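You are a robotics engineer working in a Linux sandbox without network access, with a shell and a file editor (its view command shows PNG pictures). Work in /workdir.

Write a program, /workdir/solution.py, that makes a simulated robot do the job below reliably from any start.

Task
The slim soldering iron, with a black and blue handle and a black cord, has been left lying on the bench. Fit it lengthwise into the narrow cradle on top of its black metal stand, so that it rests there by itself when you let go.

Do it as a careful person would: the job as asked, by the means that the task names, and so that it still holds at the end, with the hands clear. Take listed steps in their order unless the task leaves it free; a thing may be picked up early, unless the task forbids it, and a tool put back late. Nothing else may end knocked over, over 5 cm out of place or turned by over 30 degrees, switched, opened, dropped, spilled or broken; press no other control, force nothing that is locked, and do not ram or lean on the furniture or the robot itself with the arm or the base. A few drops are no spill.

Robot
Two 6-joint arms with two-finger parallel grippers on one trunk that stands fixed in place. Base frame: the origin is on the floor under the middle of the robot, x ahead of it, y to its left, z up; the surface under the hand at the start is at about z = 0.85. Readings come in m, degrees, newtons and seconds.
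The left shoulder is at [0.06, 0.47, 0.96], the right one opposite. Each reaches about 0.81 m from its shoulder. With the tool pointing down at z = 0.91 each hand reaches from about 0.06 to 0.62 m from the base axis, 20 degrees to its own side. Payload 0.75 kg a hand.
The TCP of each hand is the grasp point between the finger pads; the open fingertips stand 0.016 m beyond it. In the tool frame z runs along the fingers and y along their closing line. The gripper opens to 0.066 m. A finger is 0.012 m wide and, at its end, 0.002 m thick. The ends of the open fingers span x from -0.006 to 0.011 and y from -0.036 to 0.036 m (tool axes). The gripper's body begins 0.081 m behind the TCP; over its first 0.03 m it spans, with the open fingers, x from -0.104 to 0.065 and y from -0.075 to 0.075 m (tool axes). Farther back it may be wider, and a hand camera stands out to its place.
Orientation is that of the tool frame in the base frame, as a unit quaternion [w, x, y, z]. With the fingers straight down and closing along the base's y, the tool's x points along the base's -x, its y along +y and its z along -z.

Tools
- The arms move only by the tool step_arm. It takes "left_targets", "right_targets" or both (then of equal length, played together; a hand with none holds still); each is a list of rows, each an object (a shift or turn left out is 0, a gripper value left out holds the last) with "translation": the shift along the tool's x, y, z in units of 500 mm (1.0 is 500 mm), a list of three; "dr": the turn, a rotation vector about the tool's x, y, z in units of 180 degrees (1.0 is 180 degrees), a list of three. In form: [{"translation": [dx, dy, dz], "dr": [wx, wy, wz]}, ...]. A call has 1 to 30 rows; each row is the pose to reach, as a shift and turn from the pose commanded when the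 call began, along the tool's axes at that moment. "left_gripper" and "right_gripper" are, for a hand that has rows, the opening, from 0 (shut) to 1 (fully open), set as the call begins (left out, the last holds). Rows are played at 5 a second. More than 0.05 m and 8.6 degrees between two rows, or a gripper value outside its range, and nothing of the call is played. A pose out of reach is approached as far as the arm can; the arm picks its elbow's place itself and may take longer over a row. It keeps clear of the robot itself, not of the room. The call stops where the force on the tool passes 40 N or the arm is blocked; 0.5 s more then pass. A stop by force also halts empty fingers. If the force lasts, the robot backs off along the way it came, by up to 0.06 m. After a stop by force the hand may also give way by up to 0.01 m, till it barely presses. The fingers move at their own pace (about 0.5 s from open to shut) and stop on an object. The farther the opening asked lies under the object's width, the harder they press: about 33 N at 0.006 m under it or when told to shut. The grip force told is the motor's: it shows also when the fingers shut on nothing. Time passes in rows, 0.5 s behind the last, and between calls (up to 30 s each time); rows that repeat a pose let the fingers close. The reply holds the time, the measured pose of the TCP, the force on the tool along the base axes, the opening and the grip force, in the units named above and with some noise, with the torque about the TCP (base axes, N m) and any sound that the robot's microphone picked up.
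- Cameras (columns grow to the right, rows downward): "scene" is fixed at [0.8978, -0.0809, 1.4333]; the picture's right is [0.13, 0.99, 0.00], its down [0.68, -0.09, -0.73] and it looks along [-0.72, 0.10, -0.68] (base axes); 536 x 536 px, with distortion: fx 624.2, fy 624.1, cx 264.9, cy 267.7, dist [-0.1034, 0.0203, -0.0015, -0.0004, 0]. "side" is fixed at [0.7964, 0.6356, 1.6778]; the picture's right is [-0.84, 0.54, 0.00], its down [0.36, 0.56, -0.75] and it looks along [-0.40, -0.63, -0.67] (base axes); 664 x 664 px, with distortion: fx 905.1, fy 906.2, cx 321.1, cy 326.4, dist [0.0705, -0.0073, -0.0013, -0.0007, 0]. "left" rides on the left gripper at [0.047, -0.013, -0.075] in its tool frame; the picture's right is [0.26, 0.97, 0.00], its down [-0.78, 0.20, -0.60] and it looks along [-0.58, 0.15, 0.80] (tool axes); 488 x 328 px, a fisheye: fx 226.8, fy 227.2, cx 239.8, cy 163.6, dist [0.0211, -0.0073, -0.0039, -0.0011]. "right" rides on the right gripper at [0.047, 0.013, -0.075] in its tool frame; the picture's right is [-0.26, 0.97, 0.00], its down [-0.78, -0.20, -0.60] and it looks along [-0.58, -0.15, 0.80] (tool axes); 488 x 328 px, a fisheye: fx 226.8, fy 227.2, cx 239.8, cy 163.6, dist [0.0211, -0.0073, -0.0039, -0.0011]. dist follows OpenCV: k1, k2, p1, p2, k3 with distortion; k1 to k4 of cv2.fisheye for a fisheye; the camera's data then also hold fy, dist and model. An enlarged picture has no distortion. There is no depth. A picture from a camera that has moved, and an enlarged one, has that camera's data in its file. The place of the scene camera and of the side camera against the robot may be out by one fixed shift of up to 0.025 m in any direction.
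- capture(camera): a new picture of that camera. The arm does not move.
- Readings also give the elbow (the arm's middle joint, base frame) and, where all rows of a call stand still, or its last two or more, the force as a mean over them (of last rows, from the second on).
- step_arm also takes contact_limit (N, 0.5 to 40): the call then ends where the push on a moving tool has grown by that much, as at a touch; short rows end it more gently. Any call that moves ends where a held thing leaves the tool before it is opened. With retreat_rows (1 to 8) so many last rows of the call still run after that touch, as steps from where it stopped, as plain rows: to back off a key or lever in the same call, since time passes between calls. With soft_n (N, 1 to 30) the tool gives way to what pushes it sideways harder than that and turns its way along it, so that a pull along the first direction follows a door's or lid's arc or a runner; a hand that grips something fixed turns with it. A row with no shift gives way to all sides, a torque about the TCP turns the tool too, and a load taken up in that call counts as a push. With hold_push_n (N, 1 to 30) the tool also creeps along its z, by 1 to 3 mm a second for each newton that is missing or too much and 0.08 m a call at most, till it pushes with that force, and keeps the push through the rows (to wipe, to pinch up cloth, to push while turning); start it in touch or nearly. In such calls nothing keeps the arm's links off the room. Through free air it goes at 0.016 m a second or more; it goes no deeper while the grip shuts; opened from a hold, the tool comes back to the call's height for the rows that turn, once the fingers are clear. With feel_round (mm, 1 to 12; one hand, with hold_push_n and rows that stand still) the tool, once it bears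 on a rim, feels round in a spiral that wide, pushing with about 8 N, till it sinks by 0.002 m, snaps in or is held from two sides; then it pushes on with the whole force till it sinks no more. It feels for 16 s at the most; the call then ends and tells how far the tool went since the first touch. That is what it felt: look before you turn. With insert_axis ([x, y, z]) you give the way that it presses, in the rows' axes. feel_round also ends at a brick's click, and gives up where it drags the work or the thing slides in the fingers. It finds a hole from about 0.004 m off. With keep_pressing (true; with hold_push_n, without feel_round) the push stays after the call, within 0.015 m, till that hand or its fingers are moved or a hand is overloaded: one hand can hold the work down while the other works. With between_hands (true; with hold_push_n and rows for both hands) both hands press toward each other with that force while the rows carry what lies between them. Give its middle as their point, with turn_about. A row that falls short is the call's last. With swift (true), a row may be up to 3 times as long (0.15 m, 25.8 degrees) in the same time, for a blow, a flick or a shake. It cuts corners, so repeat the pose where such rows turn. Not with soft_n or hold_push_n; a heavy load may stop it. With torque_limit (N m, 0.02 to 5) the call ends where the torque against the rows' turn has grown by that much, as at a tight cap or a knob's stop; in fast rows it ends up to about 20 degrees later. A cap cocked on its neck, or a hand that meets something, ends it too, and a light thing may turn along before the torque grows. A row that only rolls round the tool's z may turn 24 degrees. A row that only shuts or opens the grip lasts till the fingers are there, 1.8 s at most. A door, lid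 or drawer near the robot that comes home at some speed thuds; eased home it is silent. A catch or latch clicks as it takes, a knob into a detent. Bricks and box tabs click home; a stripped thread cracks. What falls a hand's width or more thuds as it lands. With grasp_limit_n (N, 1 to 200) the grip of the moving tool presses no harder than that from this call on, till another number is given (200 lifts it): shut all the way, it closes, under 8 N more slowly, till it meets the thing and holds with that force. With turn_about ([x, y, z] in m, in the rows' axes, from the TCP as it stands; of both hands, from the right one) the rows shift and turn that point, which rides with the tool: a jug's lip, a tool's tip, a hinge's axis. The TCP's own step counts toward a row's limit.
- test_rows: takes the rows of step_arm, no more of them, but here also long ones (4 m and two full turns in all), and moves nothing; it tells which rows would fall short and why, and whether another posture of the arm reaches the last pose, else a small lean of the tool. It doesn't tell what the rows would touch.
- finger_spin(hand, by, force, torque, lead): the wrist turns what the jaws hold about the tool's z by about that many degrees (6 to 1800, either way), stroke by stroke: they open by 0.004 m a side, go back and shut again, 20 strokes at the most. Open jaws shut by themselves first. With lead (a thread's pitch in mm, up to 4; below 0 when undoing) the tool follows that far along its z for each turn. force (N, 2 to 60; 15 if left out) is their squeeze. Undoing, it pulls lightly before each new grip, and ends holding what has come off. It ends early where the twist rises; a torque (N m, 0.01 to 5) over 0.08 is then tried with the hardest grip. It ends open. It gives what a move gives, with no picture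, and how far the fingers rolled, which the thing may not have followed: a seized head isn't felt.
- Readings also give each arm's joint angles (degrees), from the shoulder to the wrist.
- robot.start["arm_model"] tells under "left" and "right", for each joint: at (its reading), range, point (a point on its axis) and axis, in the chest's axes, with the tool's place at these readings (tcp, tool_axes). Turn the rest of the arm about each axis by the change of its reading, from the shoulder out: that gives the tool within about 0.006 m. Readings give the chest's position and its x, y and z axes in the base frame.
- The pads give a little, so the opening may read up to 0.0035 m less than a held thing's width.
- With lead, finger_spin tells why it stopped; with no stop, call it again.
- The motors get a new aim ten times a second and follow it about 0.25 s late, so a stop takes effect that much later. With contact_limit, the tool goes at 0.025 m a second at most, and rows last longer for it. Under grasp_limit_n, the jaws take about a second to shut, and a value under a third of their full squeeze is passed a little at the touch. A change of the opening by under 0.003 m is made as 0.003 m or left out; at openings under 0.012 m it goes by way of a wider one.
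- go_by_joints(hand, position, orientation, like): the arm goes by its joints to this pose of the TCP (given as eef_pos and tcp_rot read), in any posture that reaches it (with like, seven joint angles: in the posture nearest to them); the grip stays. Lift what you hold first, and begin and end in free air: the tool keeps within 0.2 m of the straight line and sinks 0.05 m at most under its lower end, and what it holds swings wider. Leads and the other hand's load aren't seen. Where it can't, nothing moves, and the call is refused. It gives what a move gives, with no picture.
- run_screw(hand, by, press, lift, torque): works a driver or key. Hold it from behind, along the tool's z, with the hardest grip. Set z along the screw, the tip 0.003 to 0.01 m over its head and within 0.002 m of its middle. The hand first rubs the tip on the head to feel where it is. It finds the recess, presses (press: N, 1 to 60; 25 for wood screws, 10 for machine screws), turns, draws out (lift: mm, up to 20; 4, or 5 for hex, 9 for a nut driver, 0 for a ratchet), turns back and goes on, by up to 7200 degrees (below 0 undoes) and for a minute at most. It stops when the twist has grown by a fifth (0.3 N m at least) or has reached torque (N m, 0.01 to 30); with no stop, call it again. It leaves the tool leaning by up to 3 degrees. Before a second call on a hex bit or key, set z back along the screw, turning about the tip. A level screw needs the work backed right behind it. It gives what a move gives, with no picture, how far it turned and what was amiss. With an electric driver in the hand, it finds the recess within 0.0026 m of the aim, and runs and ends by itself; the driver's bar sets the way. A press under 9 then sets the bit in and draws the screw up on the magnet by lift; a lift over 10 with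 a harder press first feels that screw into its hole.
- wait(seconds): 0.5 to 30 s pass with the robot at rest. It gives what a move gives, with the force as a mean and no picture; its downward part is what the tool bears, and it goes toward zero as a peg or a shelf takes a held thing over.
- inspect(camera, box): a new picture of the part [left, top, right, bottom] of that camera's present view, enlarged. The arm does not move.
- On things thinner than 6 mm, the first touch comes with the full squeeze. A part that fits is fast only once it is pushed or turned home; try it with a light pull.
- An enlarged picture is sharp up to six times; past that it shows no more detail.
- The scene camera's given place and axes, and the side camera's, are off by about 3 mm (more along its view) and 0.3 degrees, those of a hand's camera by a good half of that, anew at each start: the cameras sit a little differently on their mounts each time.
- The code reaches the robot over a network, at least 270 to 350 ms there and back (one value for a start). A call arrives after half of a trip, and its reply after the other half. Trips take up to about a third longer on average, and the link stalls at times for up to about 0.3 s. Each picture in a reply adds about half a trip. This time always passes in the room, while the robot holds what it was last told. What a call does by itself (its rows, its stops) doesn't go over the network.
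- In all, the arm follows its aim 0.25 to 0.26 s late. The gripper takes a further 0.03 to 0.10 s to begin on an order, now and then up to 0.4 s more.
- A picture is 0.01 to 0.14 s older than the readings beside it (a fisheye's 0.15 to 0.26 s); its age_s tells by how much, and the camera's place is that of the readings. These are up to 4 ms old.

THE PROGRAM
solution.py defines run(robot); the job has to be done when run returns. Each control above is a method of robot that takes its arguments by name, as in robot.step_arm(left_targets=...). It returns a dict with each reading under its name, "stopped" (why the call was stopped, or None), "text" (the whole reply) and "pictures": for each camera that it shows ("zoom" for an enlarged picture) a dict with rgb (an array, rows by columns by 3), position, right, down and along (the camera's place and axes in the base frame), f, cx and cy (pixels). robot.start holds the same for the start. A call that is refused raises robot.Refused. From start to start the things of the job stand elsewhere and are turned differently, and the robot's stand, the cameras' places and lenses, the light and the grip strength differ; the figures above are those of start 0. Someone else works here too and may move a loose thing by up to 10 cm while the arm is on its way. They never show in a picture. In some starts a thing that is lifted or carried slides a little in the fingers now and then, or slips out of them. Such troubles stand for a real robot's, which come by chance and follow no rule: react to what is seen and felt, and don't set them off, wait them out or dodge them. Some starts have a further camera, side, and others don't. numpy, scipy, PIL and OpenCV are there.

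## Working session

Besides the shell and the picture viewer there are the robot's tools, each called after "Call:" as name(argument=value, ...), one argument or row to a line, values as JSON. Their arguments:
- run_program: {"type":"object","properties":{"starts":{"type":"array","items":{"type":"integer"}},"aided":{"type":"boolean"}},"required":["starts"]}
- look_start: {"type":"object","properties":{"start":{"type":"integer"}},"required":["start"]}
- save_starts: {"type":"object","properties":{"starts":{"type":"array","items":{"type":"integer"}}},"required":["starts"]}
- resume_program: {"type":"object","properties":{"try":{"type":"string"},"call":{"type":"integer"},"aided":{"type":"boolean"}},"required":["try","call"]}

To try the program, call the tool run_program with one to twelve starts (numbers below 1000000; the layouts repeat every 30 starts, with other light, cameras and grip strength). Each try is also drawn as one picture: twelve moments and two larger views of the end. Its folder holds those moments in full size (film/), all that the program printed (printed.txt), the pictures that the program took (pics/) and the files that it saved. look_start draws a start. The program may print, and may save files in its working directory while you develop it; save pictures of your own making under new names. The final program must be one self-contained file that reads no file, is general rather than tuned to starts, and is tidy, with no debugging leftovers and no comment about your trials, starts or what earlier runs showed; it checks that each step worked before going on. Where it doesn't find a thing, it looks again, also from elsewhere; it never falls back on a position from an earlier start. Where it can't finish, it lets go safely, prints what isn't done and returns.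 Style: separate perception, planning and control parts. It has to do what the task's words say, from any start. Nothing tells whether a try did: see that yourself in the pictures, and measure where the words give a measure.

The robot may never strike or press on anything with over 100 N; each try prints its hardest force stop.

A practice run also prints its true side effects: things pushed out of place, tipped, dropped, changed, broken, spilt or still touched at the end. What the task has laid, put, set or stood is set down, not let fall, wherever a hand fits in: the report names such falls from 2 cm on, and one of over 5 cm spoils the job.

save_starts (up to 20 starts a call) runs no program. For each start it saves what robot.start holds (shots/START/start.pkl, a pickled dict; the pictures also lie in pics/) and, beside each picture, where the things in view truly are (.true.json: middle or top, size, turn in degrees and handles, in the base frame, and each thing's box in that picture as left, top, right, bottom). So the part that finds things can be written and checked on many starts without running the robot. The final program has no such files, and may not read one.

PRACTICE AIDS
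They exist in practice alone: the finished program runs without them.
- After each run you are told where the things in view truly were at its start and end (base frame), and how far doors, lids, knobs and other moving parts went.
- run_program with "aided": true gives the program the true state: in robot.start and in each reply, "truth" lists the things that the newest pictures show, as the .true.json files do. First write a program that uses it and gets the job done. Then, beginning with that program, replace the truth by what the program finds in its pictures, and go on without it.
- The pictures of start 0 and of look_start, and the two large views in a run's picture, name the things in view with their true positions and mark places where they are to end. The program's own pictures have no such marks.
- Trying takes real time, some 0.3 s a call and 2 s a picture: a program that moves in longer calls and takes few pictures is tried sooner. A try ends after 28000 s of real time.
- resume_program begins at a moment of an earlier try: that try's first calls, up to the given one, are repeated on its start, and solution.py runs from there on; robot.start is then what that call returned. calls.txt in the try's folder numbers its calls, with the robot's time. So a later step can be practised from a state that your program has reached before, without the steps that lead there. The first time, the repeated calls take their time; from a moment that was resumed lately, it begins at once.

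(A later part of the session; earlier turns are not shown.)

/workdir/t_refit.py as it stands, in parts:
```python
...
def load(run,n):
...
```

```bash
cd /workdir && python3 summ.py 018 | cut -c1-200
```

```text
== 018_start21 The iron rests in its cradle. calls 57
   P right 1.9 f1 p-20 r-10 False
   P right 1.4 f1 p-20 r-5 False
    held w 11.5 station 2.9 y 0.1 depth 5.4 pitch -19.8 skew -0.2
    rel seat 1.0 y[1.1 0.9] z[0.6 0.6]  TRUE 1.6 y[1. 1.] z0.7 st-90
    end al 3.8 y[-0.4 -1. ] z[0.7 0.6] st -90 TRUE z 0.7
== 018_start22 The iron rests in its cradle. calls 100
   P left 0.6 f-1 p-8 r0 [411.7   2.8 ] y-135.0 
   P left 0.3 f-1 p-12 r0 [411.7  37.8 ] y-112.5 
    held w 13.7 station -22.4 y -0.7 depth 4.1 pitch -12.9 skew -0.4
   P right 0.7 f1 p12 r10 False
    held w 11.8 station -2.9 y -0.9 depth 7.1 pitch 10.1 skew -0.1
    rel seat -0.9 y[-0.1 -0. ] z[1.9 1.8]  TRUE 0.1 y[0. 0.] z2.7 st-90
    end al 0.0 y[ 0.8 -1.1] z[-0.  -0.1] st -90 TRUE z 0.7
== 018_start23 The iron rests in its cradle. calls 94
   P left 1.6 f1 p24 r-5 [456.1 -20.8 ] y-157.5 
   P left 1.3 f1 p24 r-5 [456.1 -20.8 ] y-157.5 
    held w 13.6 station -21.1 y 1.2 depth 6.9 pitch 23.2 skew 0.0
   P right 0.5 f1 p12 r0 False
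   P right 0.6 f1 p16 r0 False
    held w 13.3 station -2.9 y 2.1 depth 9.1 pitch 15.1 skew 1.6
    rel seat -0.3 y[0.4 0.3] z[0.5 0.7]  TRUE 1.0 y[0. 0.] z0.7 st-90
    end al 4.0 y[ 0.6 -1.2] z[-0.3 -0.2] st -90 TRUE z 0.7
== 018_start24 The iron rests in its cradle. calls 56
   P left 1.5 f1 p-24 r-0 False
   P left 1.9 f1 p-24 r-0 False
    held w 11.1 station 4.7 y 0.6 depth 4.9 pitch -24.0 skew 0.5
    rel seat 0.4 y[1.1 1.3] z[0.7 0.8]  TRUE 1.5 y[1. 1.] z0.7 st-90
    end al -2.2 y[-0.9  0.8] z[0.5 0.5] st -94 TRUE z 0.7
== 018_start25 Not done: the iron could not be brought to rest in the cradle. calls 458
   P left 0.6 f1 p-8 r0 [431.8  -2.  ] y-135.0 
   P left 0.3 f1 p-8 r-0 [431.8  -2.  ] y-135.0 
    held w 13.9 station -22.2 y -1.3 depth 10.7 pitch -7.6 skew 0.3
   P right 0.3 f1 p12 r-0 False
   P right 0.4 f1 p16 r-0 False
    held w 12.9 station -4.3 y 0.3 depth 10.9 pitch 15.5 skew -0.0
    rel seat 0.4 y[0.9 0.9] z[1.6 1.9]  TRUE 1.1 y[1. 1.] z1.7 st-90
   P left 0.4 f1 p-12 r5 [431.5  -2.1 ] y-135.0 
   P left 0.2 f1 p-8 r5 [431.5  -2.1 ] y-135.0 
    held w 13.9 station -42.2 y -1.1 depth 7.4 pitch -8.9 skew -0.9
   P right 0.4 f1 p12 r-0 False
    held w 12.5 station -3.1 y 0.6 depth 11.9 pitch 10.9 skew -0.9
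    rel seat 0.6 y[1.  1.1] z[0.5 0.8]  TRUE 1.0 y[1. 1.] z0.7 st-90
   P left 0.2 f1 p-8 r5 [431.3  -2.1 ] y-135.0 
   P left 0.1 f1 p-4 r5 [431.3  -2.1 ] y-135.0 
    held w 13.9 station -43.7 y -0.9 depth 8.9 pitch -4.7 skew -1.1
   P right 0.4 f1 p12 r5 False
    held w 12.5 station -3.1 y 0.3 depth 10.7 pitch 11.5 skew 0.5
    rel seat -1.2 y[0.9 1. ] z[0.4 0.5]  TRUE -0.9 y[1. 1.] z0.7 st-90
   P right 0.8 f1 p24 r20 [431.8  -2.1 ] y-135.0 
    held w 13.9 station -20.8 y 0.3 depth 8.2 pitch 23.2 skew -0.5
   P right 0.3 f1 p12 r-0 False
   P right 0.3 f1 p12 r0 False
    held w 12.6 station -3.1 y 0.2 depth 11.3 pitch 11.3 skew 0.4
    rel seat -0.1 y[0.7 0.9] z[2.8 3.2]  TRUE 0.0 y[0. 0.] z2.7 st-90
   P left 0.2 f1 p-8 r5 [432.2  -2.1 ] y-135.0 
    held w 13.9 station -43.2 y -1.0 depth 7.9 pitch -8.5 skew -0.3
   P right 0.4 f1 p12 r5 False
   P right 0.5 f1 p12 r5 False
    held w 12.2 station -2.2 y 0.4 depth 10.2 pitch 11.2 skew 0.3
    rel seat -0.6 y[0.6 0.8] z[0.4 0.4]  TRUE -0.9 y[-0.1  0.6] z0.7 st-90
    end al -30.4 y[3.1 2.6] z[12.3  0.1] st -90 TRUE z 1.7
== 018_start26 The iron rests in its cradle. calls 139
   P left 3.4 f1 p40 r-10 [428.8   5.1 ] y180.0 
   P left 2.0 f1 p40 r-0 [428.8 -29.9 ] y-157.5 
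    held w 14.0 station -25.7 y -1.0 depth 2.9 pitch 42.5 skew -0.4
   P left 0.6 f1 p20 r0 [428.8 -30.4 ] y-157.5 
   P left 0.7 f1 p20 r0 [428.8 -30.4 ] y-157.5 
    held w 14.0 station -24.2 y -1.5 depth 5.5 pitch 18.9 skew -0.0
   P right 1.3 f1 p12 r-15 False
   P right 1.5 f1 p16 r-15 False
    held w 13.3 station -5.5 y 3.2 depth 2.7 pitch 14.4 skew 3.4
    rel seat -0.9 y[0.7 0.5] z[0.2 0.6]  TRUE 0.3 y[1. 1.] z0.7 st-90
    end al 1.8 y[-0.9  0.9] z[0.6 0.4] st -90 TRUE z 0.7
== 018_start27 The iron rests in its cradle. calls 104
   P left 0.2 f1 p16 r-0 [425.3  24.7 ] y-157.5 
   P left 0.5 f1 p24 r-0 [425.3  24.7 ] y-157.5 
    held w 13.8 station -23.1 y -0.9 depth 4.5 pitch 23.6 skew -0.4
   P right 1.5 f1 p16 r-15 False
   P right 2.2 f1 p20 r-15 False
    held w 13.3 station -7.4 y 1.0 depth 1.4 pitch 20.4 skew 2.4
    rel seat -1.3 y[-0.  -0.3] z[3.5 3.5]  TRUE -1.5 y[ 0.1 -0.6] z2.7 st-90
    end al -1.4 y[-1.1  0.8] z[0.5 0.2] st -90 TRUE z 0.7
== 018_start28 The iron rests in its cradle. calls 309
   P left 0.7 f1 p28 r5 [421.6   5.6 ] y-157.5 
   P left 0.5 f1 p28 r-0 [421.6   5.6 ] y-157.5 
    held w 13.7 station -20.3 y -1.7 depth 10.5 pitch 28.5 skew -0.1
   P left 0.7 f1 p32 r5 [421.6   5.5 ] y-157.5 
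    held w 14.1 station -21.7 y -1.6 depth 7.0 pitch 32.5 skew 0.5
   P left 0.7 f1 p32 r5 [421.6   5.4 ] y-157.5 
    held w 13.7 station -23.1 y -1.7 depth 4.4 pitch 32.1 skew 0.3
   P right 2.8 f1 p32 r-5 False
   P right 2.7 f1 p28 r-5 False
    held w 14.1 station -7.8 y -0.2 depth 3.8 pitch 28.6 skew 0.4
      !! call 158 step_arm stopped in row 7 (right hand): the force on the tool passed its limit at 40 N (the readings are from after the stop); the commanded pose is now the
    SETBACK the right hand was stopped (stopped in row 7 (right hand): the force on the tool passed its limit at 40 N (the readings are from after the stop); the commanded po
    > put_back c158
      !! call 161 step_arm stopped in row 7 (right hand): the force on the tool passed its limit at 40 N (the readings are from after the stop); the commanded pose is now the
    SETBACK the right hand was stopped (stopped in row 7 (right hand): the force on the tool passed its limit at 40 N (the readings are from after the stop); the commanded po
    > put_back_blind c161
      !! call 162 step_arm stopped in row 11 (right hand): the force on the tool passed its limit at 40 N (the readings are from after the stop); the commanded pose is now th
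    SETBACK the right hand was stopped (stopped in row 11 (right hand): the force on the tool passed its limit at 40 N (the readings are from after the stop); the commanded p
      !! call 164 step_arm stopped in row 5 (right hand): the force on the tool passed its limit at 40 N (the readings are from after the stop); the commanded pose is now the
    SETBACK the right hand was stopped (stopped in row 5 (right hand): the force on the tool passed its limit at 40 N (the readings are from after the stop); the commanded po
      !! call 166 step_arm stopped in row 6 (right hand): the force on the tool passed its limit at 40 N (the readings are from after the stop); the commanded pose is now the
    SETBACK the right hand was stopped (stopped in row 6 (right hand): the force on the tool passed its limit at 40 N (the readings are from after the stop); the commanded po
   P right 1.9 f1 p40 r-5 [421.3 -29.9 ] y-157.5 
   P right 1.5 f1 p36 r-5 [421.3 -29.9 ] y-135.0 
    held w 13.7 station -24.0 y 0.2 depth 4.4 pitch 37.2 skew 0.1
      !! call 191 step_arm stopped in row 7 (right hand): the force on the tool passed its limit at 40 N (the readings are from after the stop); the commanded pose is now the
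    SETBACK the right hand was stopped (stopped in row 7 (right hand): the force on the tool passed its limit at 40 N (the readings are from after the stop); the commanded po
    > put_back c191
   P left 0.5 f1 p8 r5 [421.8   5.2 ] y-135.0 
   P left 0.6 f1 p-0 r10 [421.8   5.2 ] y-112.5 
    held w 13.7 station -22.9 y -1.8 depth 8.8 pitch 0.0 skew -0.1
   P right 2.7 f1 p28 r-10 False
    held w 14.1 station -10.0 y -0.2 depth 2.9 pitch 29.1 skew 0.2
    rel seat 1.7 y[1.2 1.1] z[0.7 1. ]  TRUE 1.3 y[1. 1.] z0.7 st-90
    end al -0.9 y[-1.1  0.6] z[ 0.3 -0.2] st -104 TRUE z 0.7
== 018_start29 The iron rests in its cradle. calls 97
   P left 5.0 f1 p4 r25 [464.7 -17.4 ] y-135.0 
   P left 4.1 f1 p20 r25 [464.7 -17.4 ] y-157.5 
    held w 13.9 station -24.1 y -0.6 depth 0.0 pitch 19.7 skew -0.4
   P right 2.4 f1 p28 r-10 False
   P right 2.2 f1 p24 r-10 False
    held w 13.9 station -9.4 y 1.3 depth 2.3 pitch 26.0 skew -0.3
    rel seat 0.6 y[0.5 0.9] z[0.7 0.9]  TRUE 2.6 y[-0.1  0.7] z0.7 st-90
    end al 0.7 y[-0.8  0.9] z[0.7 2.2] st -95 TRUE z 0.7
```

View /workdir/runs/018_start25/film.png

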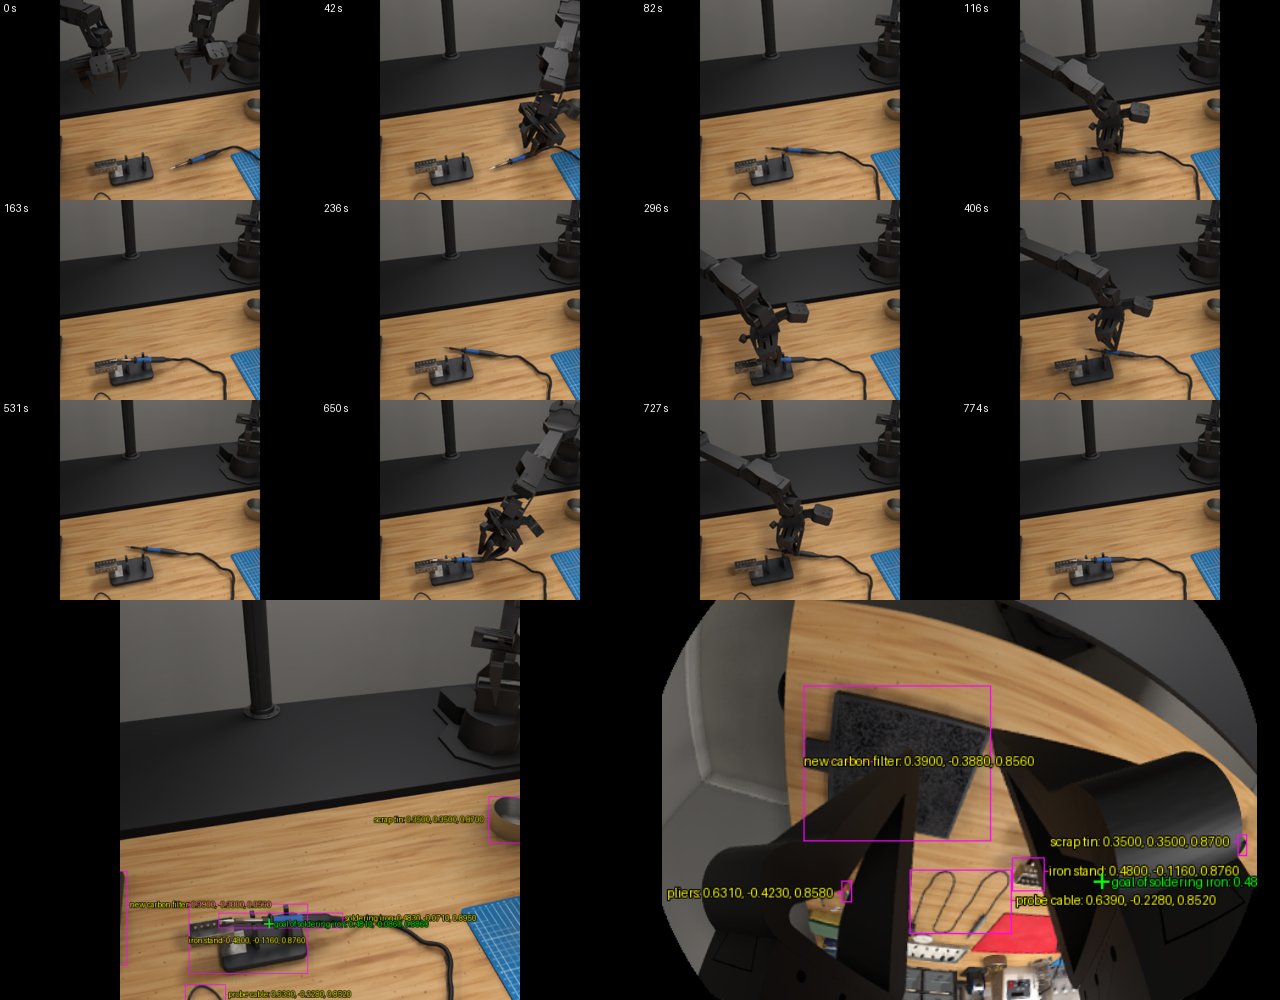

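```bash
cd /workdir && awk '/> seat/{c++} c==1' runs/018_start25/log.txt | head -50 | cut -c1-260; ls runs/018_start25/pics | sed -n 1,200p | tr '\n' ' ' | cut -c1-2500; cat t_pics.py
```

```text
> seat c72
       r go8 [ 49.5 -70.3  53.3] 19.9 off [-0.1 -0.1  0.8] 0.2 F[-23 -17  -7] el 51 wr -49
 fit35 c76 t125 sc.st=0.99/0.74 sc.ir=0.95/1.00 si.st=0.87/0.53 si.ir=0.97/0.89 ri.st=1.00/0.71 ri.ir=0.89/0.83
     iron [492.1 -78.3 942.4] y-89.7 t-0.4 err [10.9 13.9  1.6][ 4.9 -1.3  3.6] w 12.9 station -4.8 y 0.5 depth 10.6 pitch 16.7 skew 0.2 dd 0.7
     seat 1.1 y[0.7 0.5] z[48.9 49.2] sd[0.2 0.3 0.3] stand [491.5 -77.2 850. ] y-89.9 t0.0 TRUE 1.1 y[1.1 0.3] z48.7 st-90
       r go1 [ -0.6   0.1 -22.1] 0.8 off [ 1.7 -0.1  1.1] 0.5 F[5 5 6] el 53 wr -49
       r go1 [-1.7  0.1 -1.1] 0.5 off [-1.9  0.1 -0. ] 0.4 F[15 11  4] el 54 wr -49
       r go1 [ 1.9 -0.1  0. ] 0.4 off [ 0.4  0.8 -1.6] 0.5 F[5 5 0] el 54 wr -49
 fit36 c82 t134 sc.st=0.95/0.70 sc.ir=1.00/0.95 si.st=0.86/0.54 si.ir=0.84/0.70 ri.st=0.95/0.82 ri.ir=0.89/0.84
     iron [491.8 -77.7 918.4] y-90.2 t0.2 err [11.3 14.1  1.8][ 4.8 -1.3  3.3] w 12.9 station -5.5 y 1.0 depth 10.0 pitch 17.2 skew 0.2 dd 0.5
     seat 0.5 y[0.2 0.4] z[25.2 25. ] sd[0.2 0.2 0.3] stand [491.5 -77.3 850. ] y-89.9 t0.0 TRUE 0.1 y[0. 0.] z24.7 st-90
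       r go1 [ -0.3  -0.6 -17.1] 0.3 off [ 0.5 -0.3  2.8] 0.5 F[15 12  4] el 57 wr -50
 fit37 c86 t140 sc.st=0.92/0.75 sc.ir=1.00/0.95 si.st=0.81/0.60 si.ir=0.67/0.53 ri.st=0.94/0.75 ri.ir=0.90/0.85
     iron [492.5 -78.1 904.1] y-90.5 t0.4 err [11.6 14.   2.3][ 4.5 -1.5  3.1] w 12.9 station -5.1 y 0.8 depth 9.5 pitch 17.3 skew 0.1 dd 0.4
     seat 0.9 y[0.6 1. ] z[10.9 10.7] sd[0.2 0.2 0.3] stand [491.7 -77.2 850. ] y-90.0 t0.0 TRUE 1.1 y[1. 1.] z10.7 st-90
       r go1 [ -0.8  -0.1 -12.3] 0.6 off [0.6 1.  3.2] 0.4 F[10  9  3] el 59 wr -51
 fit38 c90 t145 sc.st=0.93/0.72 sc.ir=1.00/0.88 si.st=0.87/0.58 si.ir=0.53/0.61 ri.st=0.83/0.72 ri.ir=0.82/0.84
     iron [492.7 -77.6 895. ] y-90.0 t-0.3 err [11.9 13.9  2.5][ 4.3 -1.5  3. ] w 12.9 station -5.4 y 0.7 depth 9.3 pitch 17.1 skew -0.0 dd 0.4
     seat 0.4 y[0.9 0.9] z[1.6 1.9] sd[0.2 0.2 0.3] stand [491.8 -77.2 850. ] y-90.1 t0.0 TRUE 1.1 y[1. 1.] z1.7 st-90
> let_go c90
       r go1 [-0.7 -9.  28.6] 0.0 off [-1.3  0.  -2. ] 0.5 F[-1 -1 -8] el 59 wr -51
       r go1 [ -0.7 -11.9  38.2] 0.0 off [-0.1  0.1  0.3] 0.1 F[-2  0 -8] el 56 wr -51
       r go19 [-210.8 -242.8   85.5] 61.8 off [-2.2 -1.6  2.9] 0.9 F[9 6 5] el 114 wr 4
> survey c94
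 fit39 c96 t160 sc.st=0.77/0.76 sc.irx0.00/0.00 si.st=0.73/0.54 si.irx0.38/0.07
     iron [492.7 -77.6 895. ] y-90.0 t-0.3
     seat 0.4 y[0.9 0.9] z[1.6 1.9] sd[6.1 6.1 6. ] stand [491.8 -77.2 850. ] y-90.0 t0.0 TRUE -30.5 y[3. 3.] z1.7 st-90
 fit40 c99 t160 sc.ir=0.97/0.94
 fit41 c99 t160 sc.irx0.47/0.09
 fit42 c99 t160 sc.irx0.00/0.00
 fit43 c103 t160 sc.st=0.98/0.73 sc.ir=0.97/0.81 si.st=0.85/0.54 si.ir=0.89/0.62
PLAN ('left', 'cost 0.4 f1 p-12 r5', '[431.5  -2.1 858.5] y-135.0 t0.0') 3.0s
       l go27 [ 211.5 -311.6  -98.3] 122.9 off [  0.8  -2.5 -11.4] 1.5 F[-15  13  -2] el 61 wr 126
 fit44 c108 t179 sc.ir=0.97/0.94 si.ir=0.93/0.55 le.ir=0.95/0.13
     iron [494.3 -46.3 890.7] y-89.7 t15.5 err [11.9 -0.2 -0.5][ 9.   0.2 -4.1] w 65.8 station -39.2 y -2.6 depth -57.8 pitch -7.5 skew -0.6 dd 2.0 TRUE [483.  -55.5 899.1] y-90.0 t-15.0
PLAN ('left', 'cost 0.2 f1 p-8 r5', '[431.5  -2.1 858.5] y-135.0 t0.0') 3.0s
> pick c108
       l go1 [  2.   -7.9 -21.5] 2.1 off [ 1.7  1.1 -0.6] 0.3 F[ 2 -2  6] el 64 wr 127
 fit45 c112 t186 sc.ir=0.97/0.94 si.ir=0.92/0.55 le.ir=0.94/0.17
     iron [494.5 -46.4 891. ] y-89.7 t15.5 err [11.   1.1 -0.7][ 9.5  0.4 -4.4] w 27.9 station -43.3 y 0.5 depth -34.3 pitch -7.6 skew -0.1 dd 2.0 TRUE [483.  -55.5 899.1] y-90.0 t-15.0
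       l go1 [  2.5 -16.1 -15.9] 0.5 off [-0.5 -1.3  0. ] 0.2 F[-13  14   1] el 60 wr 128
       l go1 [ 0.5  1.3 -0. ] 0.2 off [-0.2 -1.5  0.8] 0.2 F[ 3 -4 -1] el 60 wr 128
       l go1 [ 0.2  1.5 -0.8] 0.2 off [-1.7  1.7 -4.3] 0.8 F[ 12 -11   1] el 60 wr 128
 fit46 c118 t194 sc.ir=0.97/0.94 si.ir=0.90/0.57 le.ir=0.96/0.07
     iron [495.2 -46.2 892. ] y-90.0 t15.1 err [10.2  3.6 -2.3][10.   0.4 -4.7] w 27.9 station -41.2 y -2.9 depth -8.6 pitch -7.5 skew 0.1 dd 2.0 TRUE [483.  -55.5 899.1] y-90.0 t-15.0
       l go1 [ 4.  -7.1 -0. ] 0.9 off [ 2.8 -0.5  3.8] 0.5 F[-16  15  -1] el 58 wr 129
       l go1 [-2.8  0.5 -3.8] 0.5 off [-0.4  0.3 -2.1] 0.2 F[ 12 -10   0] el 59 wr 128
       l go1 [  0.4  -0.3 -11.9] 0.2 off [-0.7  0.4  0.5] 0.3 F[ 3 -3  6] el 59 wr 127
       l go1 [ 0.  0. 32.] 0.0 off [ 0.8  0.8 -0.2] 0.3 F[ 0 -1 -9] el 56 wr 129
 fit47 c126 t206 sc.ir=0.94/0.96 si.ir=0.96/0.84 le.ir=0.91/0.37
000_left.json 000_left.png 000_right.json 000_right.png 000_scene.json 000_scene.png 000_side.json 000_side.png 004_scene.json 004_scene.png 005_side.json 005_side.png 006_zoom.json 006_zoom.png 007_scene.json 007_scene.png 008_side.json 008_side.png 009_zoom.json 009_zoom.png 010_zoom.json 010_zoom.png 011_zoom.json 011_zoom.png 012_zoom.json 012_zoom.png 013_zoom.json 013_zoom.png 016_zoom.json 016_zoom.png 017_zoom.json 017_zoom.png 018_left.json 018_left.png 021_zoom.json 021_zoom.png 022_zoom.json 022_zoom.png 023_left.json 023_left.png 027_zoom.json 027_zoom.png 028_zoom.json 028_zoom.png 029_left.json 029_left.png 037_zoom.json 037_zoom.png 038_zoom.json 038_zoom.png 039_left.json 039_left.png 042_zoom.json 042_zoom.png 043_zoom.json 043_zoom.png 044_left.json 044_left.png 054_zoom.json 054_zoom.png 055_zoom.json 055_zoom.png 056_scene.json 056_scene.png 057_side.json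 057_side.png 058_zoom.json 058_zoom.png 059_zoom.json 059_zoom.png 060_zoom.json 060_zoom.png 061_zoom.json 061_zoom.png 062_zoom.json 062_zoom.png 066_zoom.json 066_zoom.png 067_zoom.json 067_zoom.png 068_right.json 068_right.png 070_zoom.json 070_zoom.png 071_zoom.json 071_zoom.png 073_right.json 073_right.png 075_zoom.json 075_zoom.png 076_zoom.json 076_zoom.png 077_right.json 077_right.png 085_zoom.json 085_zoom.png 086_zoom.json 086_zoom.png 087_right.json 087_right.png 090_zoom.json 090_zoom.png 091_zoom.json 091_zoom.png 092_right.json 092_right.png 097_zoom.json 097_zoom.png 098_zoom.json 098_zoom.png 099_right.json 099_right.png 102_zoom.json 102_zoom.png 103_zoom.json 103_zoom.png 104_right.json 104_right.png 106_zoom.json 106_zoom.png 107_zoom.json 107_zoom.png 108_right.json 108_right.png 115_zoom.json 115_zoom.png 116_zoom.json 116_zoom.png 117_scene.json 117_scene.png 118_side.json 118_side.png 119_zoom.json 119_zoom.png 120_zoom.json 120_zoom.png 121_zoom.json 121_zoom.png 122_zoom.json 122_zoom.png 123_zoom.json 123_zoom.png 127_zoom.json 127_zoom.png 128_zoom.json 128_zoom.png 129_left.json 129_left.png 131_zoom.json 131_zoom.png 132_zoom.json 132_zoom.png 133_left.json 133_left.png 138_zoom.json 138_zoom.png 139_zoom.json 139_zoom.png 140_left.json 140_left.png 147_zoom.json 147_zoom.png 148_zoom.json 148_zoom.png 149_left.json 149_left.png 152_zoom.json 152_zoom.png 153_zoom.json 153_zoom.png 154_left.json 154_left.png 162_zoom.json 162_zoom.png 163_zoom.json 163_zoom.png 164_scene.json 164_scene.png 165_side.json 165_side.png 166_zoom.json 166_zoom.png 167_zoom.json
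from t_refit import *
run=sorted(glob.glob('runs/'+sys.argv[1]+'*'))[-1][5:]; ims=[]
for a in sys.argv[2:]:
    n,cam=a.split(':'); S,Pr,op,fr,tr,views=load(run,int(n))
    for v in views:
        if v.camera[:2]==cam:
            k=480/v.width; im=cv2.resize(v.picture['rgb'][:,:,::-1],None,fx=k,fy=k,interpolation=cv2.INTER_AREA); cv2.putText(im,a,(4,18),0,.6,(0,255,255),2); ims.append(im)
cv2.imwrite('view/pics.png',mont(ims,min(4,len(ims))))
```

```bash
cd /workdir && python3 t_pics.py 018_start25 38:sc 38:si 38:ri 43:sc 43:si 44:le 44:si 39:sc; cat runs/018_start25/pics/000_scene.json | head -c 600; ls runs/018_start25/film | head -30
```

```text
{"position": [0.8857, -0.1108, 1.3914], "right": [0.2401, 0.9708, 0.0], "down": [0.5937, -0.1468, -0.7912], "along": [-0.7681, 0.1899, -0.6115], "f": 646.9, "cx": 264.9, "cy": 267.7, "fy": 646.9, "dist": [-0.1034, 0.0203, -0.0015, -0.0004, 0], "model": "radial", "age_s": 0.034}00_0s.png
01_42s.png
02_82s.png
03_116s.png
04_163s.png
05_236s.png
06_296s.png
07_406s.png
08_531s.png
09_650s.png
10_727s.png
11_774s.png
```

View /workdir/view/pics.png

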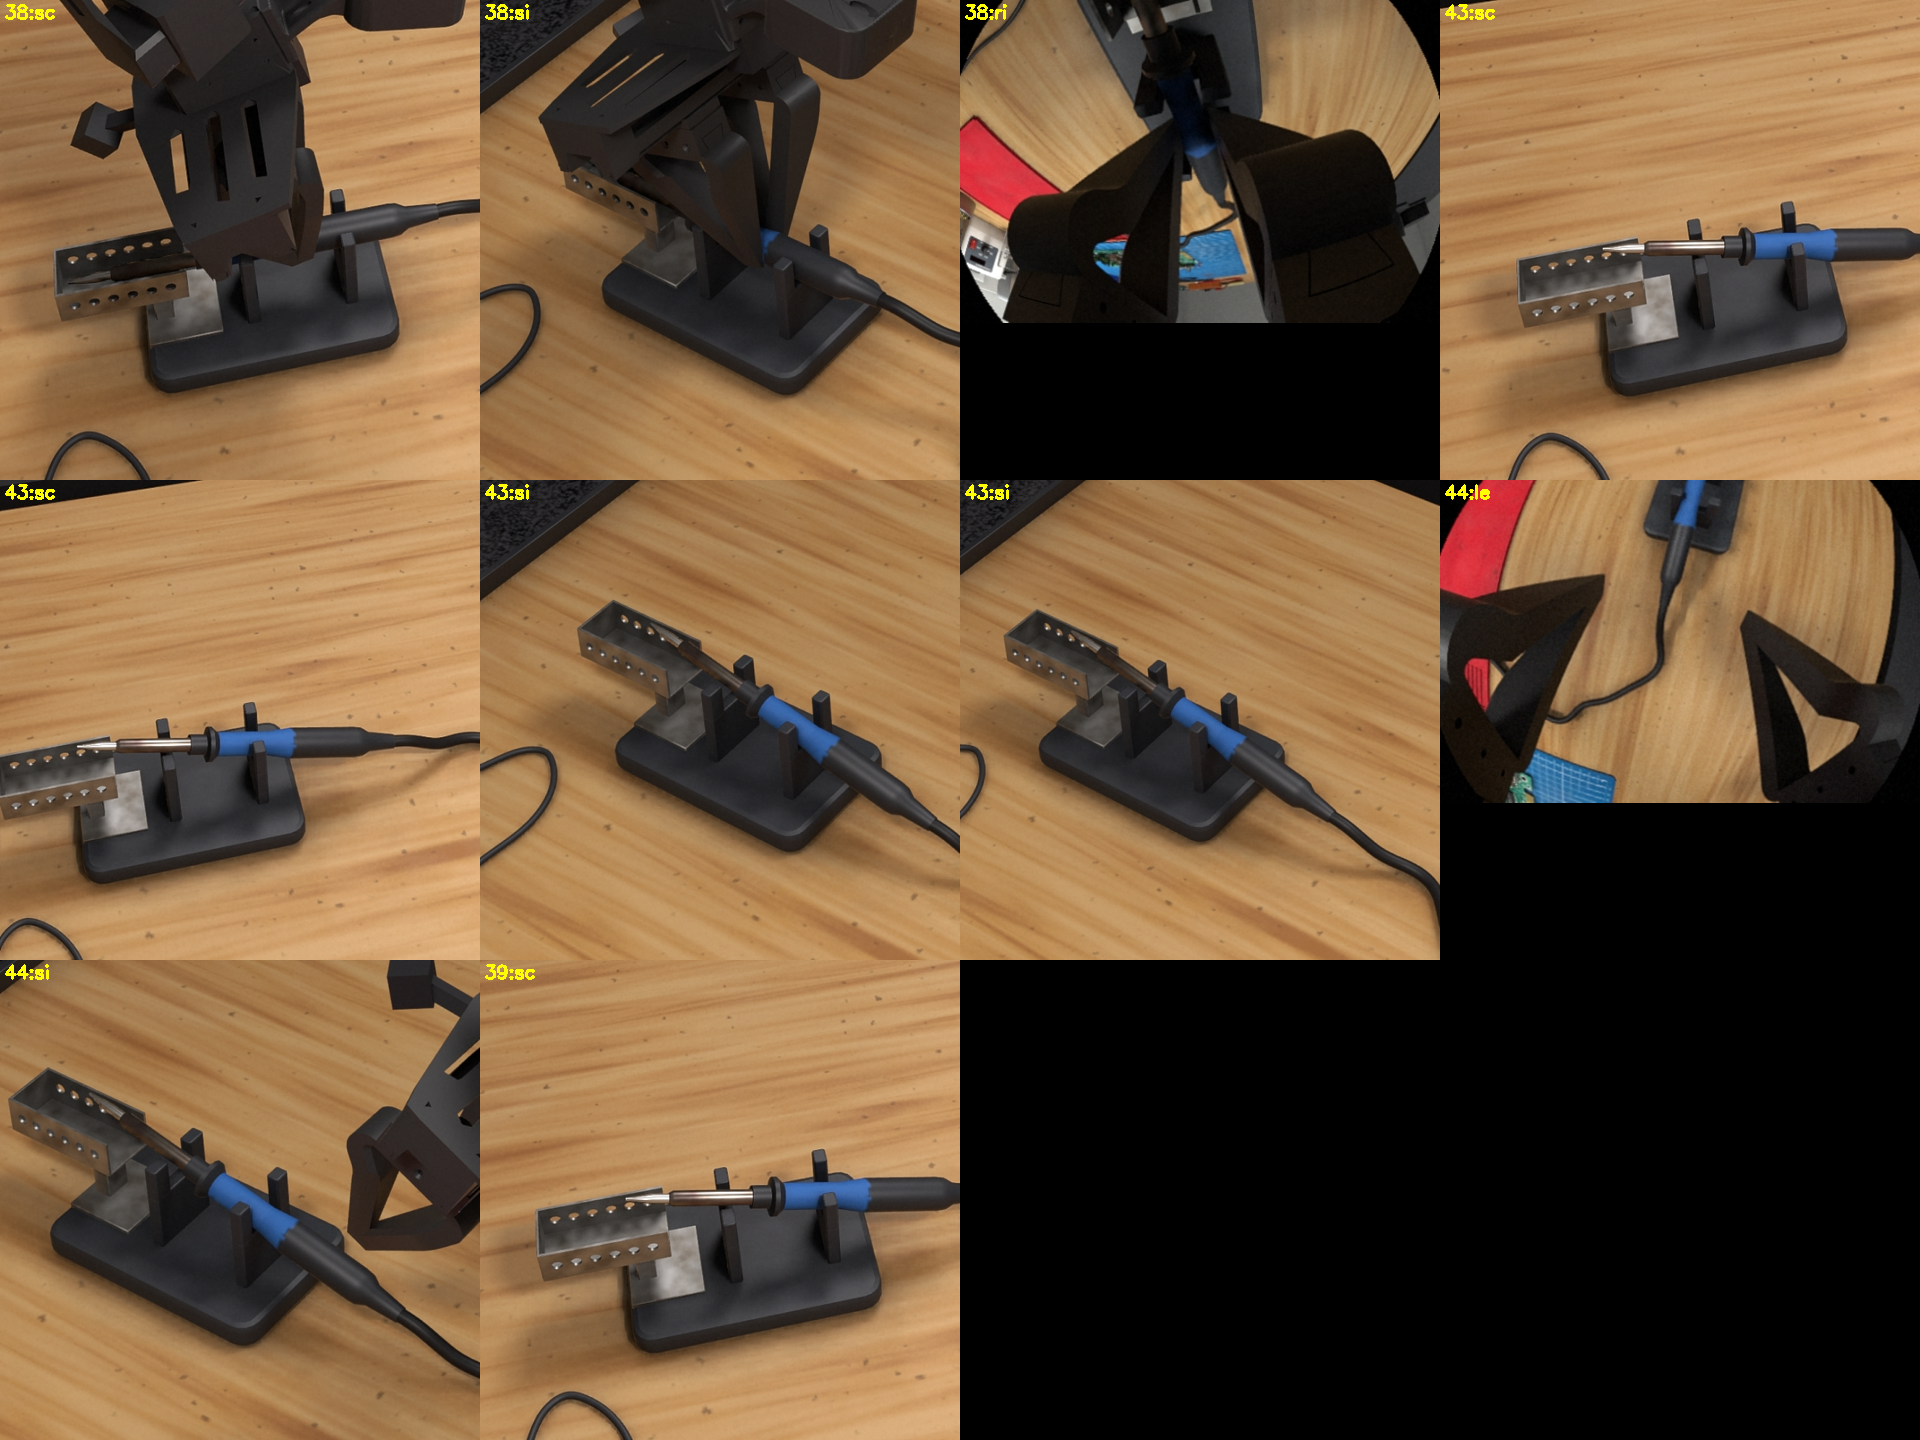

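```bash
cd /workdir && python3 - <<'E'
import cv2,numpy as np
d='runs/018_start25/pics/'
ims=[cv2.imread(d+n) for n in ('000_side.png','057_side.png','118_side.png','000_scene.png','056_scene.png','117_scene.png')]
ims=[cv2.resize(i,(640,640)) for i in ims]
cv2.imwrite('view/pics.png',np.vstack([np.hstack(ims[:3]),np.hstack(ims[3:])]))
E
grep -l "iron cord" shots/*/*.true.json | head -3; python3 - <<'E'
import json,glob
for s in range(30):
    o={}
    for f in glob.glob(f'/workdir/shots/{s}/**/*.true.json',recursive=True):
        j=json.load(open(f)); j=j if isinstance(j,list) else j.get('things',j)
        for t in j:
            if t['name'] in('iron cord','soldering iron','soldering station','iron cradle'): o[t['name']]=t
    print(s,{k:(v.get('centre',v.get('top')),v.get('yaw'),v.get('size') if k=='iron cord' else '') for k,v in o.items()})
E
```

```text
0 {'soldering iron': ([0.511, 0.036, 0.859], -34.0, ''), 'iron cradle': ([0.48, -0.086, 0.886], -90.0, ''), 'iron cord': ([0.685, 0.162, 0.872], None, None)}
1 {'soldering iron': ([0.628, 0.104, 0.859], -51.0, ''), 'iron cradle': ([0.53, -0.036, 0.886], -90.0, ''), 'iron cord': ([0.755, 0.222, 0.869], None, None)}
2 {'soldering iron': ([0.558, -0.062, 0.859], -102.0, ''), 'iron cradle': ([0.48, -0.086, 0.886], -90.0, ''), 'iron cord': ([0.723, 0.131, 0.868], None, None)}
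3 {'soldering iron': ([0.515, 0.051, 0.858], 142.0, ''), 'iron cradle': ([0.48, -0.136, 0.886], -90.0, ''), 'iron cord': ([0.724, 0.036, 0.878], None, None)}
4 {'soldering iron': ([0.534, 0.024, 0.859], -174.0, ''), 'iron cradle': ([0.48, -0.086, 0.886], -90.0, ''), 'iron cord': ([0.743, 0.129, 0.869], None, None)}
5 {'soldering iron': ([0.553, 0.089, 0.859], -122.0, ''), 'iron cradle': ([0.48, -0.086, 0.886], -90.0, '')}
6 {'soldering iron': ([0.553, 0.086, 0.859], 136.0, ''), 'iron cradle': ([0.48, -0.086, 0.886], -90.0, '')}
7 {'soldering iron': ([0.449, 0.029, 0.859], -135.0, ''), 'iron cradle': ([0.48, -0.136, 0.886], -90.0, '')}
8 {'soldering iron': ([0.514, 0.014, 0.859], -145.0, ''), 'iron cradle': ([0.53, -0.136, 0.886], -90.0, '')}
9 {'soldering iron': ([0.59, 0.036, 0.858], 50.0, ''), 'iron cradle': ([0.53, -0.136, 0.886], -90.0, '')}
10 {'soldering iron': ([0.447, 0.029, 0.859], -170.0, ''), 'iron cradle': ([0.48, -0.136, 0.886], -90.0, ''), 'iron cord': ([0.723, 0.057, 0.874], None, None)}
11 {'soldering iron': ([0.606, 0.078, 0.859], 172.0, ''), 'iron cradle': ([0.53, -0.136, 0.886], -90.0, '')}
12 {'soldering iron': ([0.53, 0.101, 0.859], 78.0, ''), 'iron cradle': ([0.48, -0.036, 0.886], -90.0, ''), 'iron cord': ([0.697, 0.143, 0.871], None, None)}
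13 {'soldering iron': ([0.47, 0.027, 0.858], -43.0, ''), 'iron cradle': ([0.53, -0.086, 0.886], -90.0, ''), 'iron cord': ([0.717, 0.14, 0.875], None, None)}
14 {'soldering iron': ([0.571, 0.076, 0.859], 71.0, ''), 'iron cradle': ([0.48, -0.036, 0.886], -90.0, '')}
15 {'soldering iron': ([0.574, 0.034, 0.859], -84.0, ''), 'iron cradle': ([0.48, -0.086, 0.886], -90.0, '')}
16 {'soldering iron': ([0.433, -0.029, 0.859], -159.0, ''), 'iron cradle': ([0.48, -0.136, 0.886], -90.0, ''), 'iron cord': ([0.72, 0.088, 0.868], None, None)}
17 {'soldering iron': ([0.647, -0.098, 0.859], 60.0, ''), 'iron cradle': ([0.53, -0.136, 0.886], -90.0, '')}
18 {'soldering iron': ([0.617, 0.03, 0.859], -77.0, ''), 'iron cradle': ([0.48, -0.086, 0.886], -90.0, '')}
19 {'soldering iron': ([0.511, 0.0, 0.859], 164.0, ''), 'iron cradle': ([0.53, -0.136, 0.886], -90.0, '')}
20 {'soldering iron': ([0.569, 0.087, 0.859], 132.0, ''), 'iron cradle': ([0.48, -0.086, 0.886], -90.0, '')}
21 {'soldering iron': ([0.584, -0.098, 0.859], 73.0, ''), 'iron cradle': ([0.48, -0.136, 0.886], -90.0, '')}
22 {'soldering iron': ([0.464, 0.114, 0.858], -16.0, ''), 'iron cradle': ([0.48, -0.086, 0.886], -90.0, ''), 'iron cord': ([0.671, 0.164, 0.874], None, None)}
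23 {'soldering iron': ([0.497, 0.068, 0.859], 78.0, ''), 'iron cradle': ([0.53, -0.086, 0.886], -90.0, '')}
24 {'soldering iron': ([0.5, 0.146, 0.859], -109.0, ''), 'iron cradle': ([0.48, -0.036, 0.886], -90.0, '')}
25 {'soldering iron': ([0.489, 0.078, 0.859], -81.0, ''), 'iron cradle': ([0.48, -0.086, 0.886], -90.0, ''), 'iron cord': ([0.705, 0.186, 0.873], None, None)}
26 {'soldering iron': ([0.576, 0.041, 0.859], 130.0, ''), 'iron cradle': ([0.48, -0.086, 0.886], -90.0, '')}
27 {'soldering iron': ([0.434, 0.065, 0.859], 179.0, ''), 'iron cradle': ([0.48, -0.036, 0.886], -90.0, '')}
28 {'soldering iron': ([0.565, 0.131, 0.859], -175.0, ''), 'iron cradle': ([0.48, -0.086, 0.886], -90.0, '')}
29 {'soldering iron': ([0.594, 0.079, 0.859], -130.0, ''), 'iron cradle': ([0.53, -0.086, 0.886], -90.0, '')}grep: shots/*/*.true.json: No such file or directory
```

View /workdir/view/pics.png

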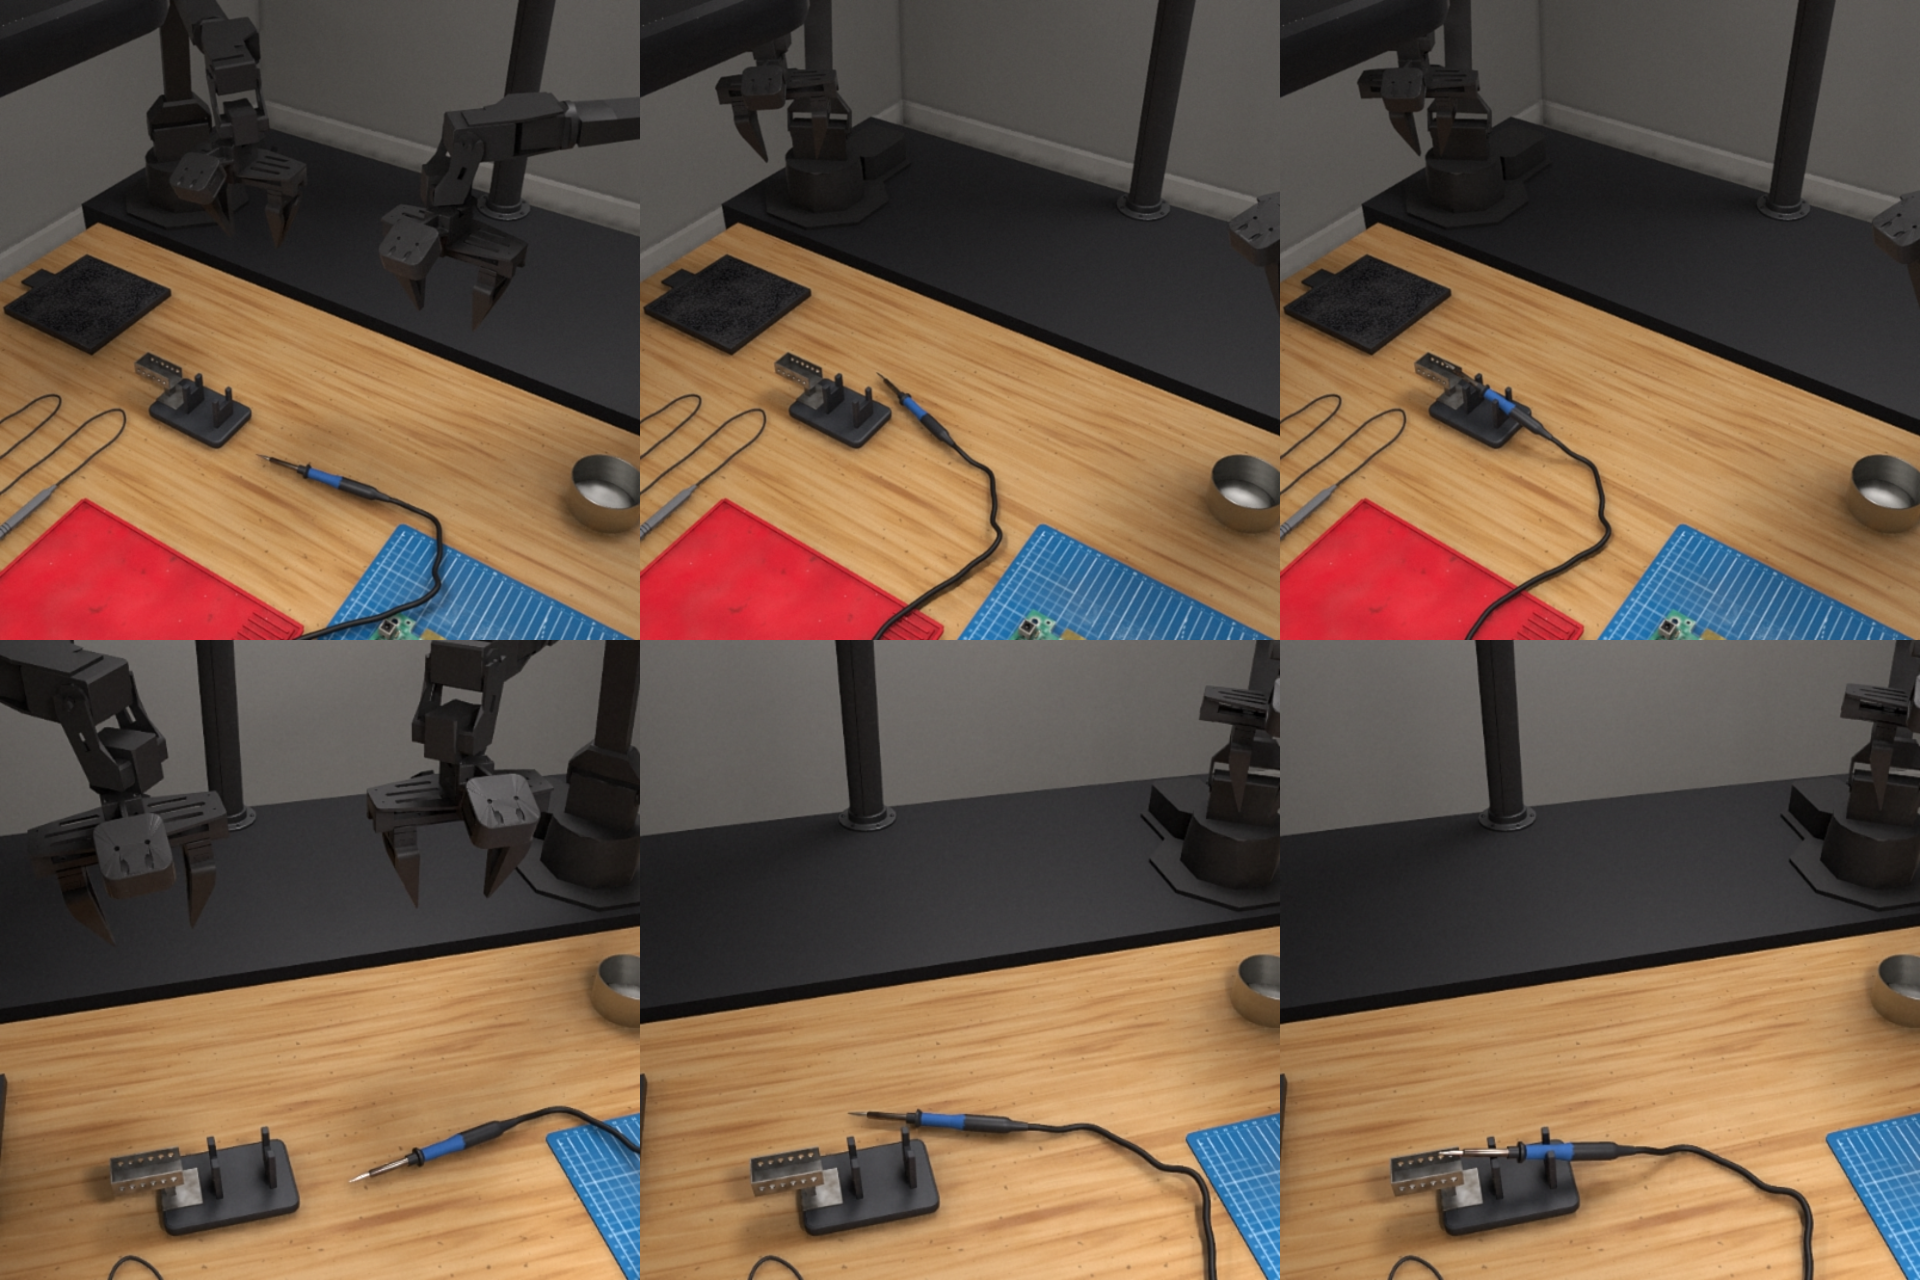

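```bash
cd /workdir && cat src/x_exp.py; sed -n 78,125p runs/018_start25/calls.txt | cut -c1-170; ls runs | tr '\n' ' '; grep -n "fit3[34]" -A2 runs/018_start25/log.txt | cut -c1-220
```

```text
EXPERIMENTS=[3,-4.2,2.5,-4.2,2.5,-4.2,2.5,-4.2]
AL=[0]
def cradle_station(pitch): return -1.5 * MM - 10.4 * MM * np.tan(pitch) - AL[0]*MM
def cradle_goals(stand): return [(shifted(cradle_frame(stand), stand[:3, 0] * AL[0] * MM), 0)]
_po=Site.postures
Site.postures=lambda s,a,margin=0.6:_po(s,a,margin)
def do_(self):
    for arm in self.arms.values(): self.park(arm)
    self.survey()
    todo=list(EXPERIMENTS)
    while todo:
        AL[0]=todo[0]; self.attempts.clear()
        move=self.plan()
        if self.iron[2,3]>BENCH_Z+0.025:
            g=all_grasps(cradle_station(PITCHES))
            move=min((Move(a,Site(self.iron,self.stand,g),Site(cradle_goals(self.stand)[0][0],self.stand,g)) for a in self.arms.values()),key=lambda m:m.cost)
        arm=move.arm
        if not np.isfinite(move.cost): print('inf',todo.pop(0)); continue
        for other in self.arms.values():
            if other is not arm: self.park(other)
        try:
            self.travel(arm, self.grasp_tool(move, 75 * MM), Arm.FULL_OPENING); self.sight(arm,["iron"])
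            self.pick(move)
            if move.goal is None: self.seat(arm)
            else: self.set_down(arm,[move.goal])
            self.let_go(arm)
        except Setback: self.recover(arm)
        self.park(arm); self.survey()
        if move.goal is None:
            a,f=seat_errors(self.iron,cradle_frame(self.stand)); print(todo.pop(0),arm.hand,f'along {a*1e3:.1f} z',(f[:,1]*1e3).round(1),'stand',(self.stand[:2,3]*1e3).round(),round(heading(self.stand)/DEG))
            self.robot.wait(seconds=5); self.eyes.look(['stand','iron'])
            a,f=seat_errors(self.iron,cradle_frame(self.stand)); print(f'    later along {a*1e3:.1f} z',(f[:,1]*1e3).round(1))
Job.do=do_
78 132.0 s step_arm
79 134.0 s step_arm
80 134.3 s inspect
81 134.8 s inspect
82 135.5 s capture
83 139.9 s step_arm
84 140.2 s inspect
85 140.7 s inspect
86 141.3 s capture
87 145.3 s step_arm
88 145.6 s inspect
89 146.2 s inspect
90 146.8 s capture
91 149.7 s step_arm
92 152.3 s step_arm
93 154.8 s step_arm
94 160.3 s step_arm
95 160.6 s inspect
96 161.1 s inspect
97 162.5 s capture
98 163.1 s capture
99 164.3 s inspect
100 165.1 s inspect
101 165.6 s inspect
102 166.1 s inspect
103 166.6 s inspect
104 177.6 s step_arm
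105 178.7 s step_arm
106 179.0 s inspect
107 179.5 s inspect
108 180.1 s capture
109 185.9 s step_arm
110 186.2 s inspect
111 186.8 s inspect
112 187.3 s capture
113 190.3 s step_arm
114 192.1 s step_arm
115 193.9 s step_arm
116 194.2 s inspect
117 194.7 s inspect
118 195.3 s capture
119 197.9 s step_arm
120 199.8 s step_arm
121 201.9 s step_arm
122 203.7 s step_arm
123 206.4 s step_arm
124 206.7 s inspect
125 207.2 s inspect
003_start0 004_start0 004_start1 004_start24 004_start7 005_start0 006_start7 007_start0 007_start7 008_start3 009_start3 010_start0 010_start7 011_start0 011_start1 011_start2 011_start3 012_start1 013_start1 014_start1 015_start1 016_start10 016_start11 016_start12 016_start4 016_start5 016_start6 016_start8 016_start9 017_start13 017_start14 017_start15 017_start16 017_start17 017_start18 017_start19 017_start20 017_start6 018_start21 018_start22 018_start23 018_start24 018_start25 018_start26 018_start27 018_start28 018_start29 72: fit33 c64 t106 sc.ir=0.96/1.00 si.ir=0.97/0.20 ri.ir=0.95/0.30
73-     iron [443.2  -5.3 858.2] y-109.8 t-0.8 err [10.7 14.8  1.1][ 4.3 -0.5  3.1] w 28.0 station -9.3 y 1.1 depth -15.5 pitch 15.9 skew -0.3 dd 0.0 TRUE [432.5 -15.  860.4] y-110.0 t-5.0
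74-       r go1 [-0.4  2.  -8. ] 0.3 off [-1.1 -1.1 -2.6] 0.5 F[6 5 5] el 59 wr -19
--
78: fit34 c72 t119 sc.ir=0.97/0.98 si.ir=0.98/0.00 ri.ir=0.90/0.67
79-     iron [441.   -6.7 887.9] y-109.8 t-0.6 err [10.1 14.6  1. ][ 3.5 -0.5  3.1] w 12.9 station -4.3 y 0.3 depth 10.9 pitch 15.5 skew -0.0 dd 1.3 TRUE [430.2 -16.  890.7] y-109.0 t-6.0
80-> seat c72
```

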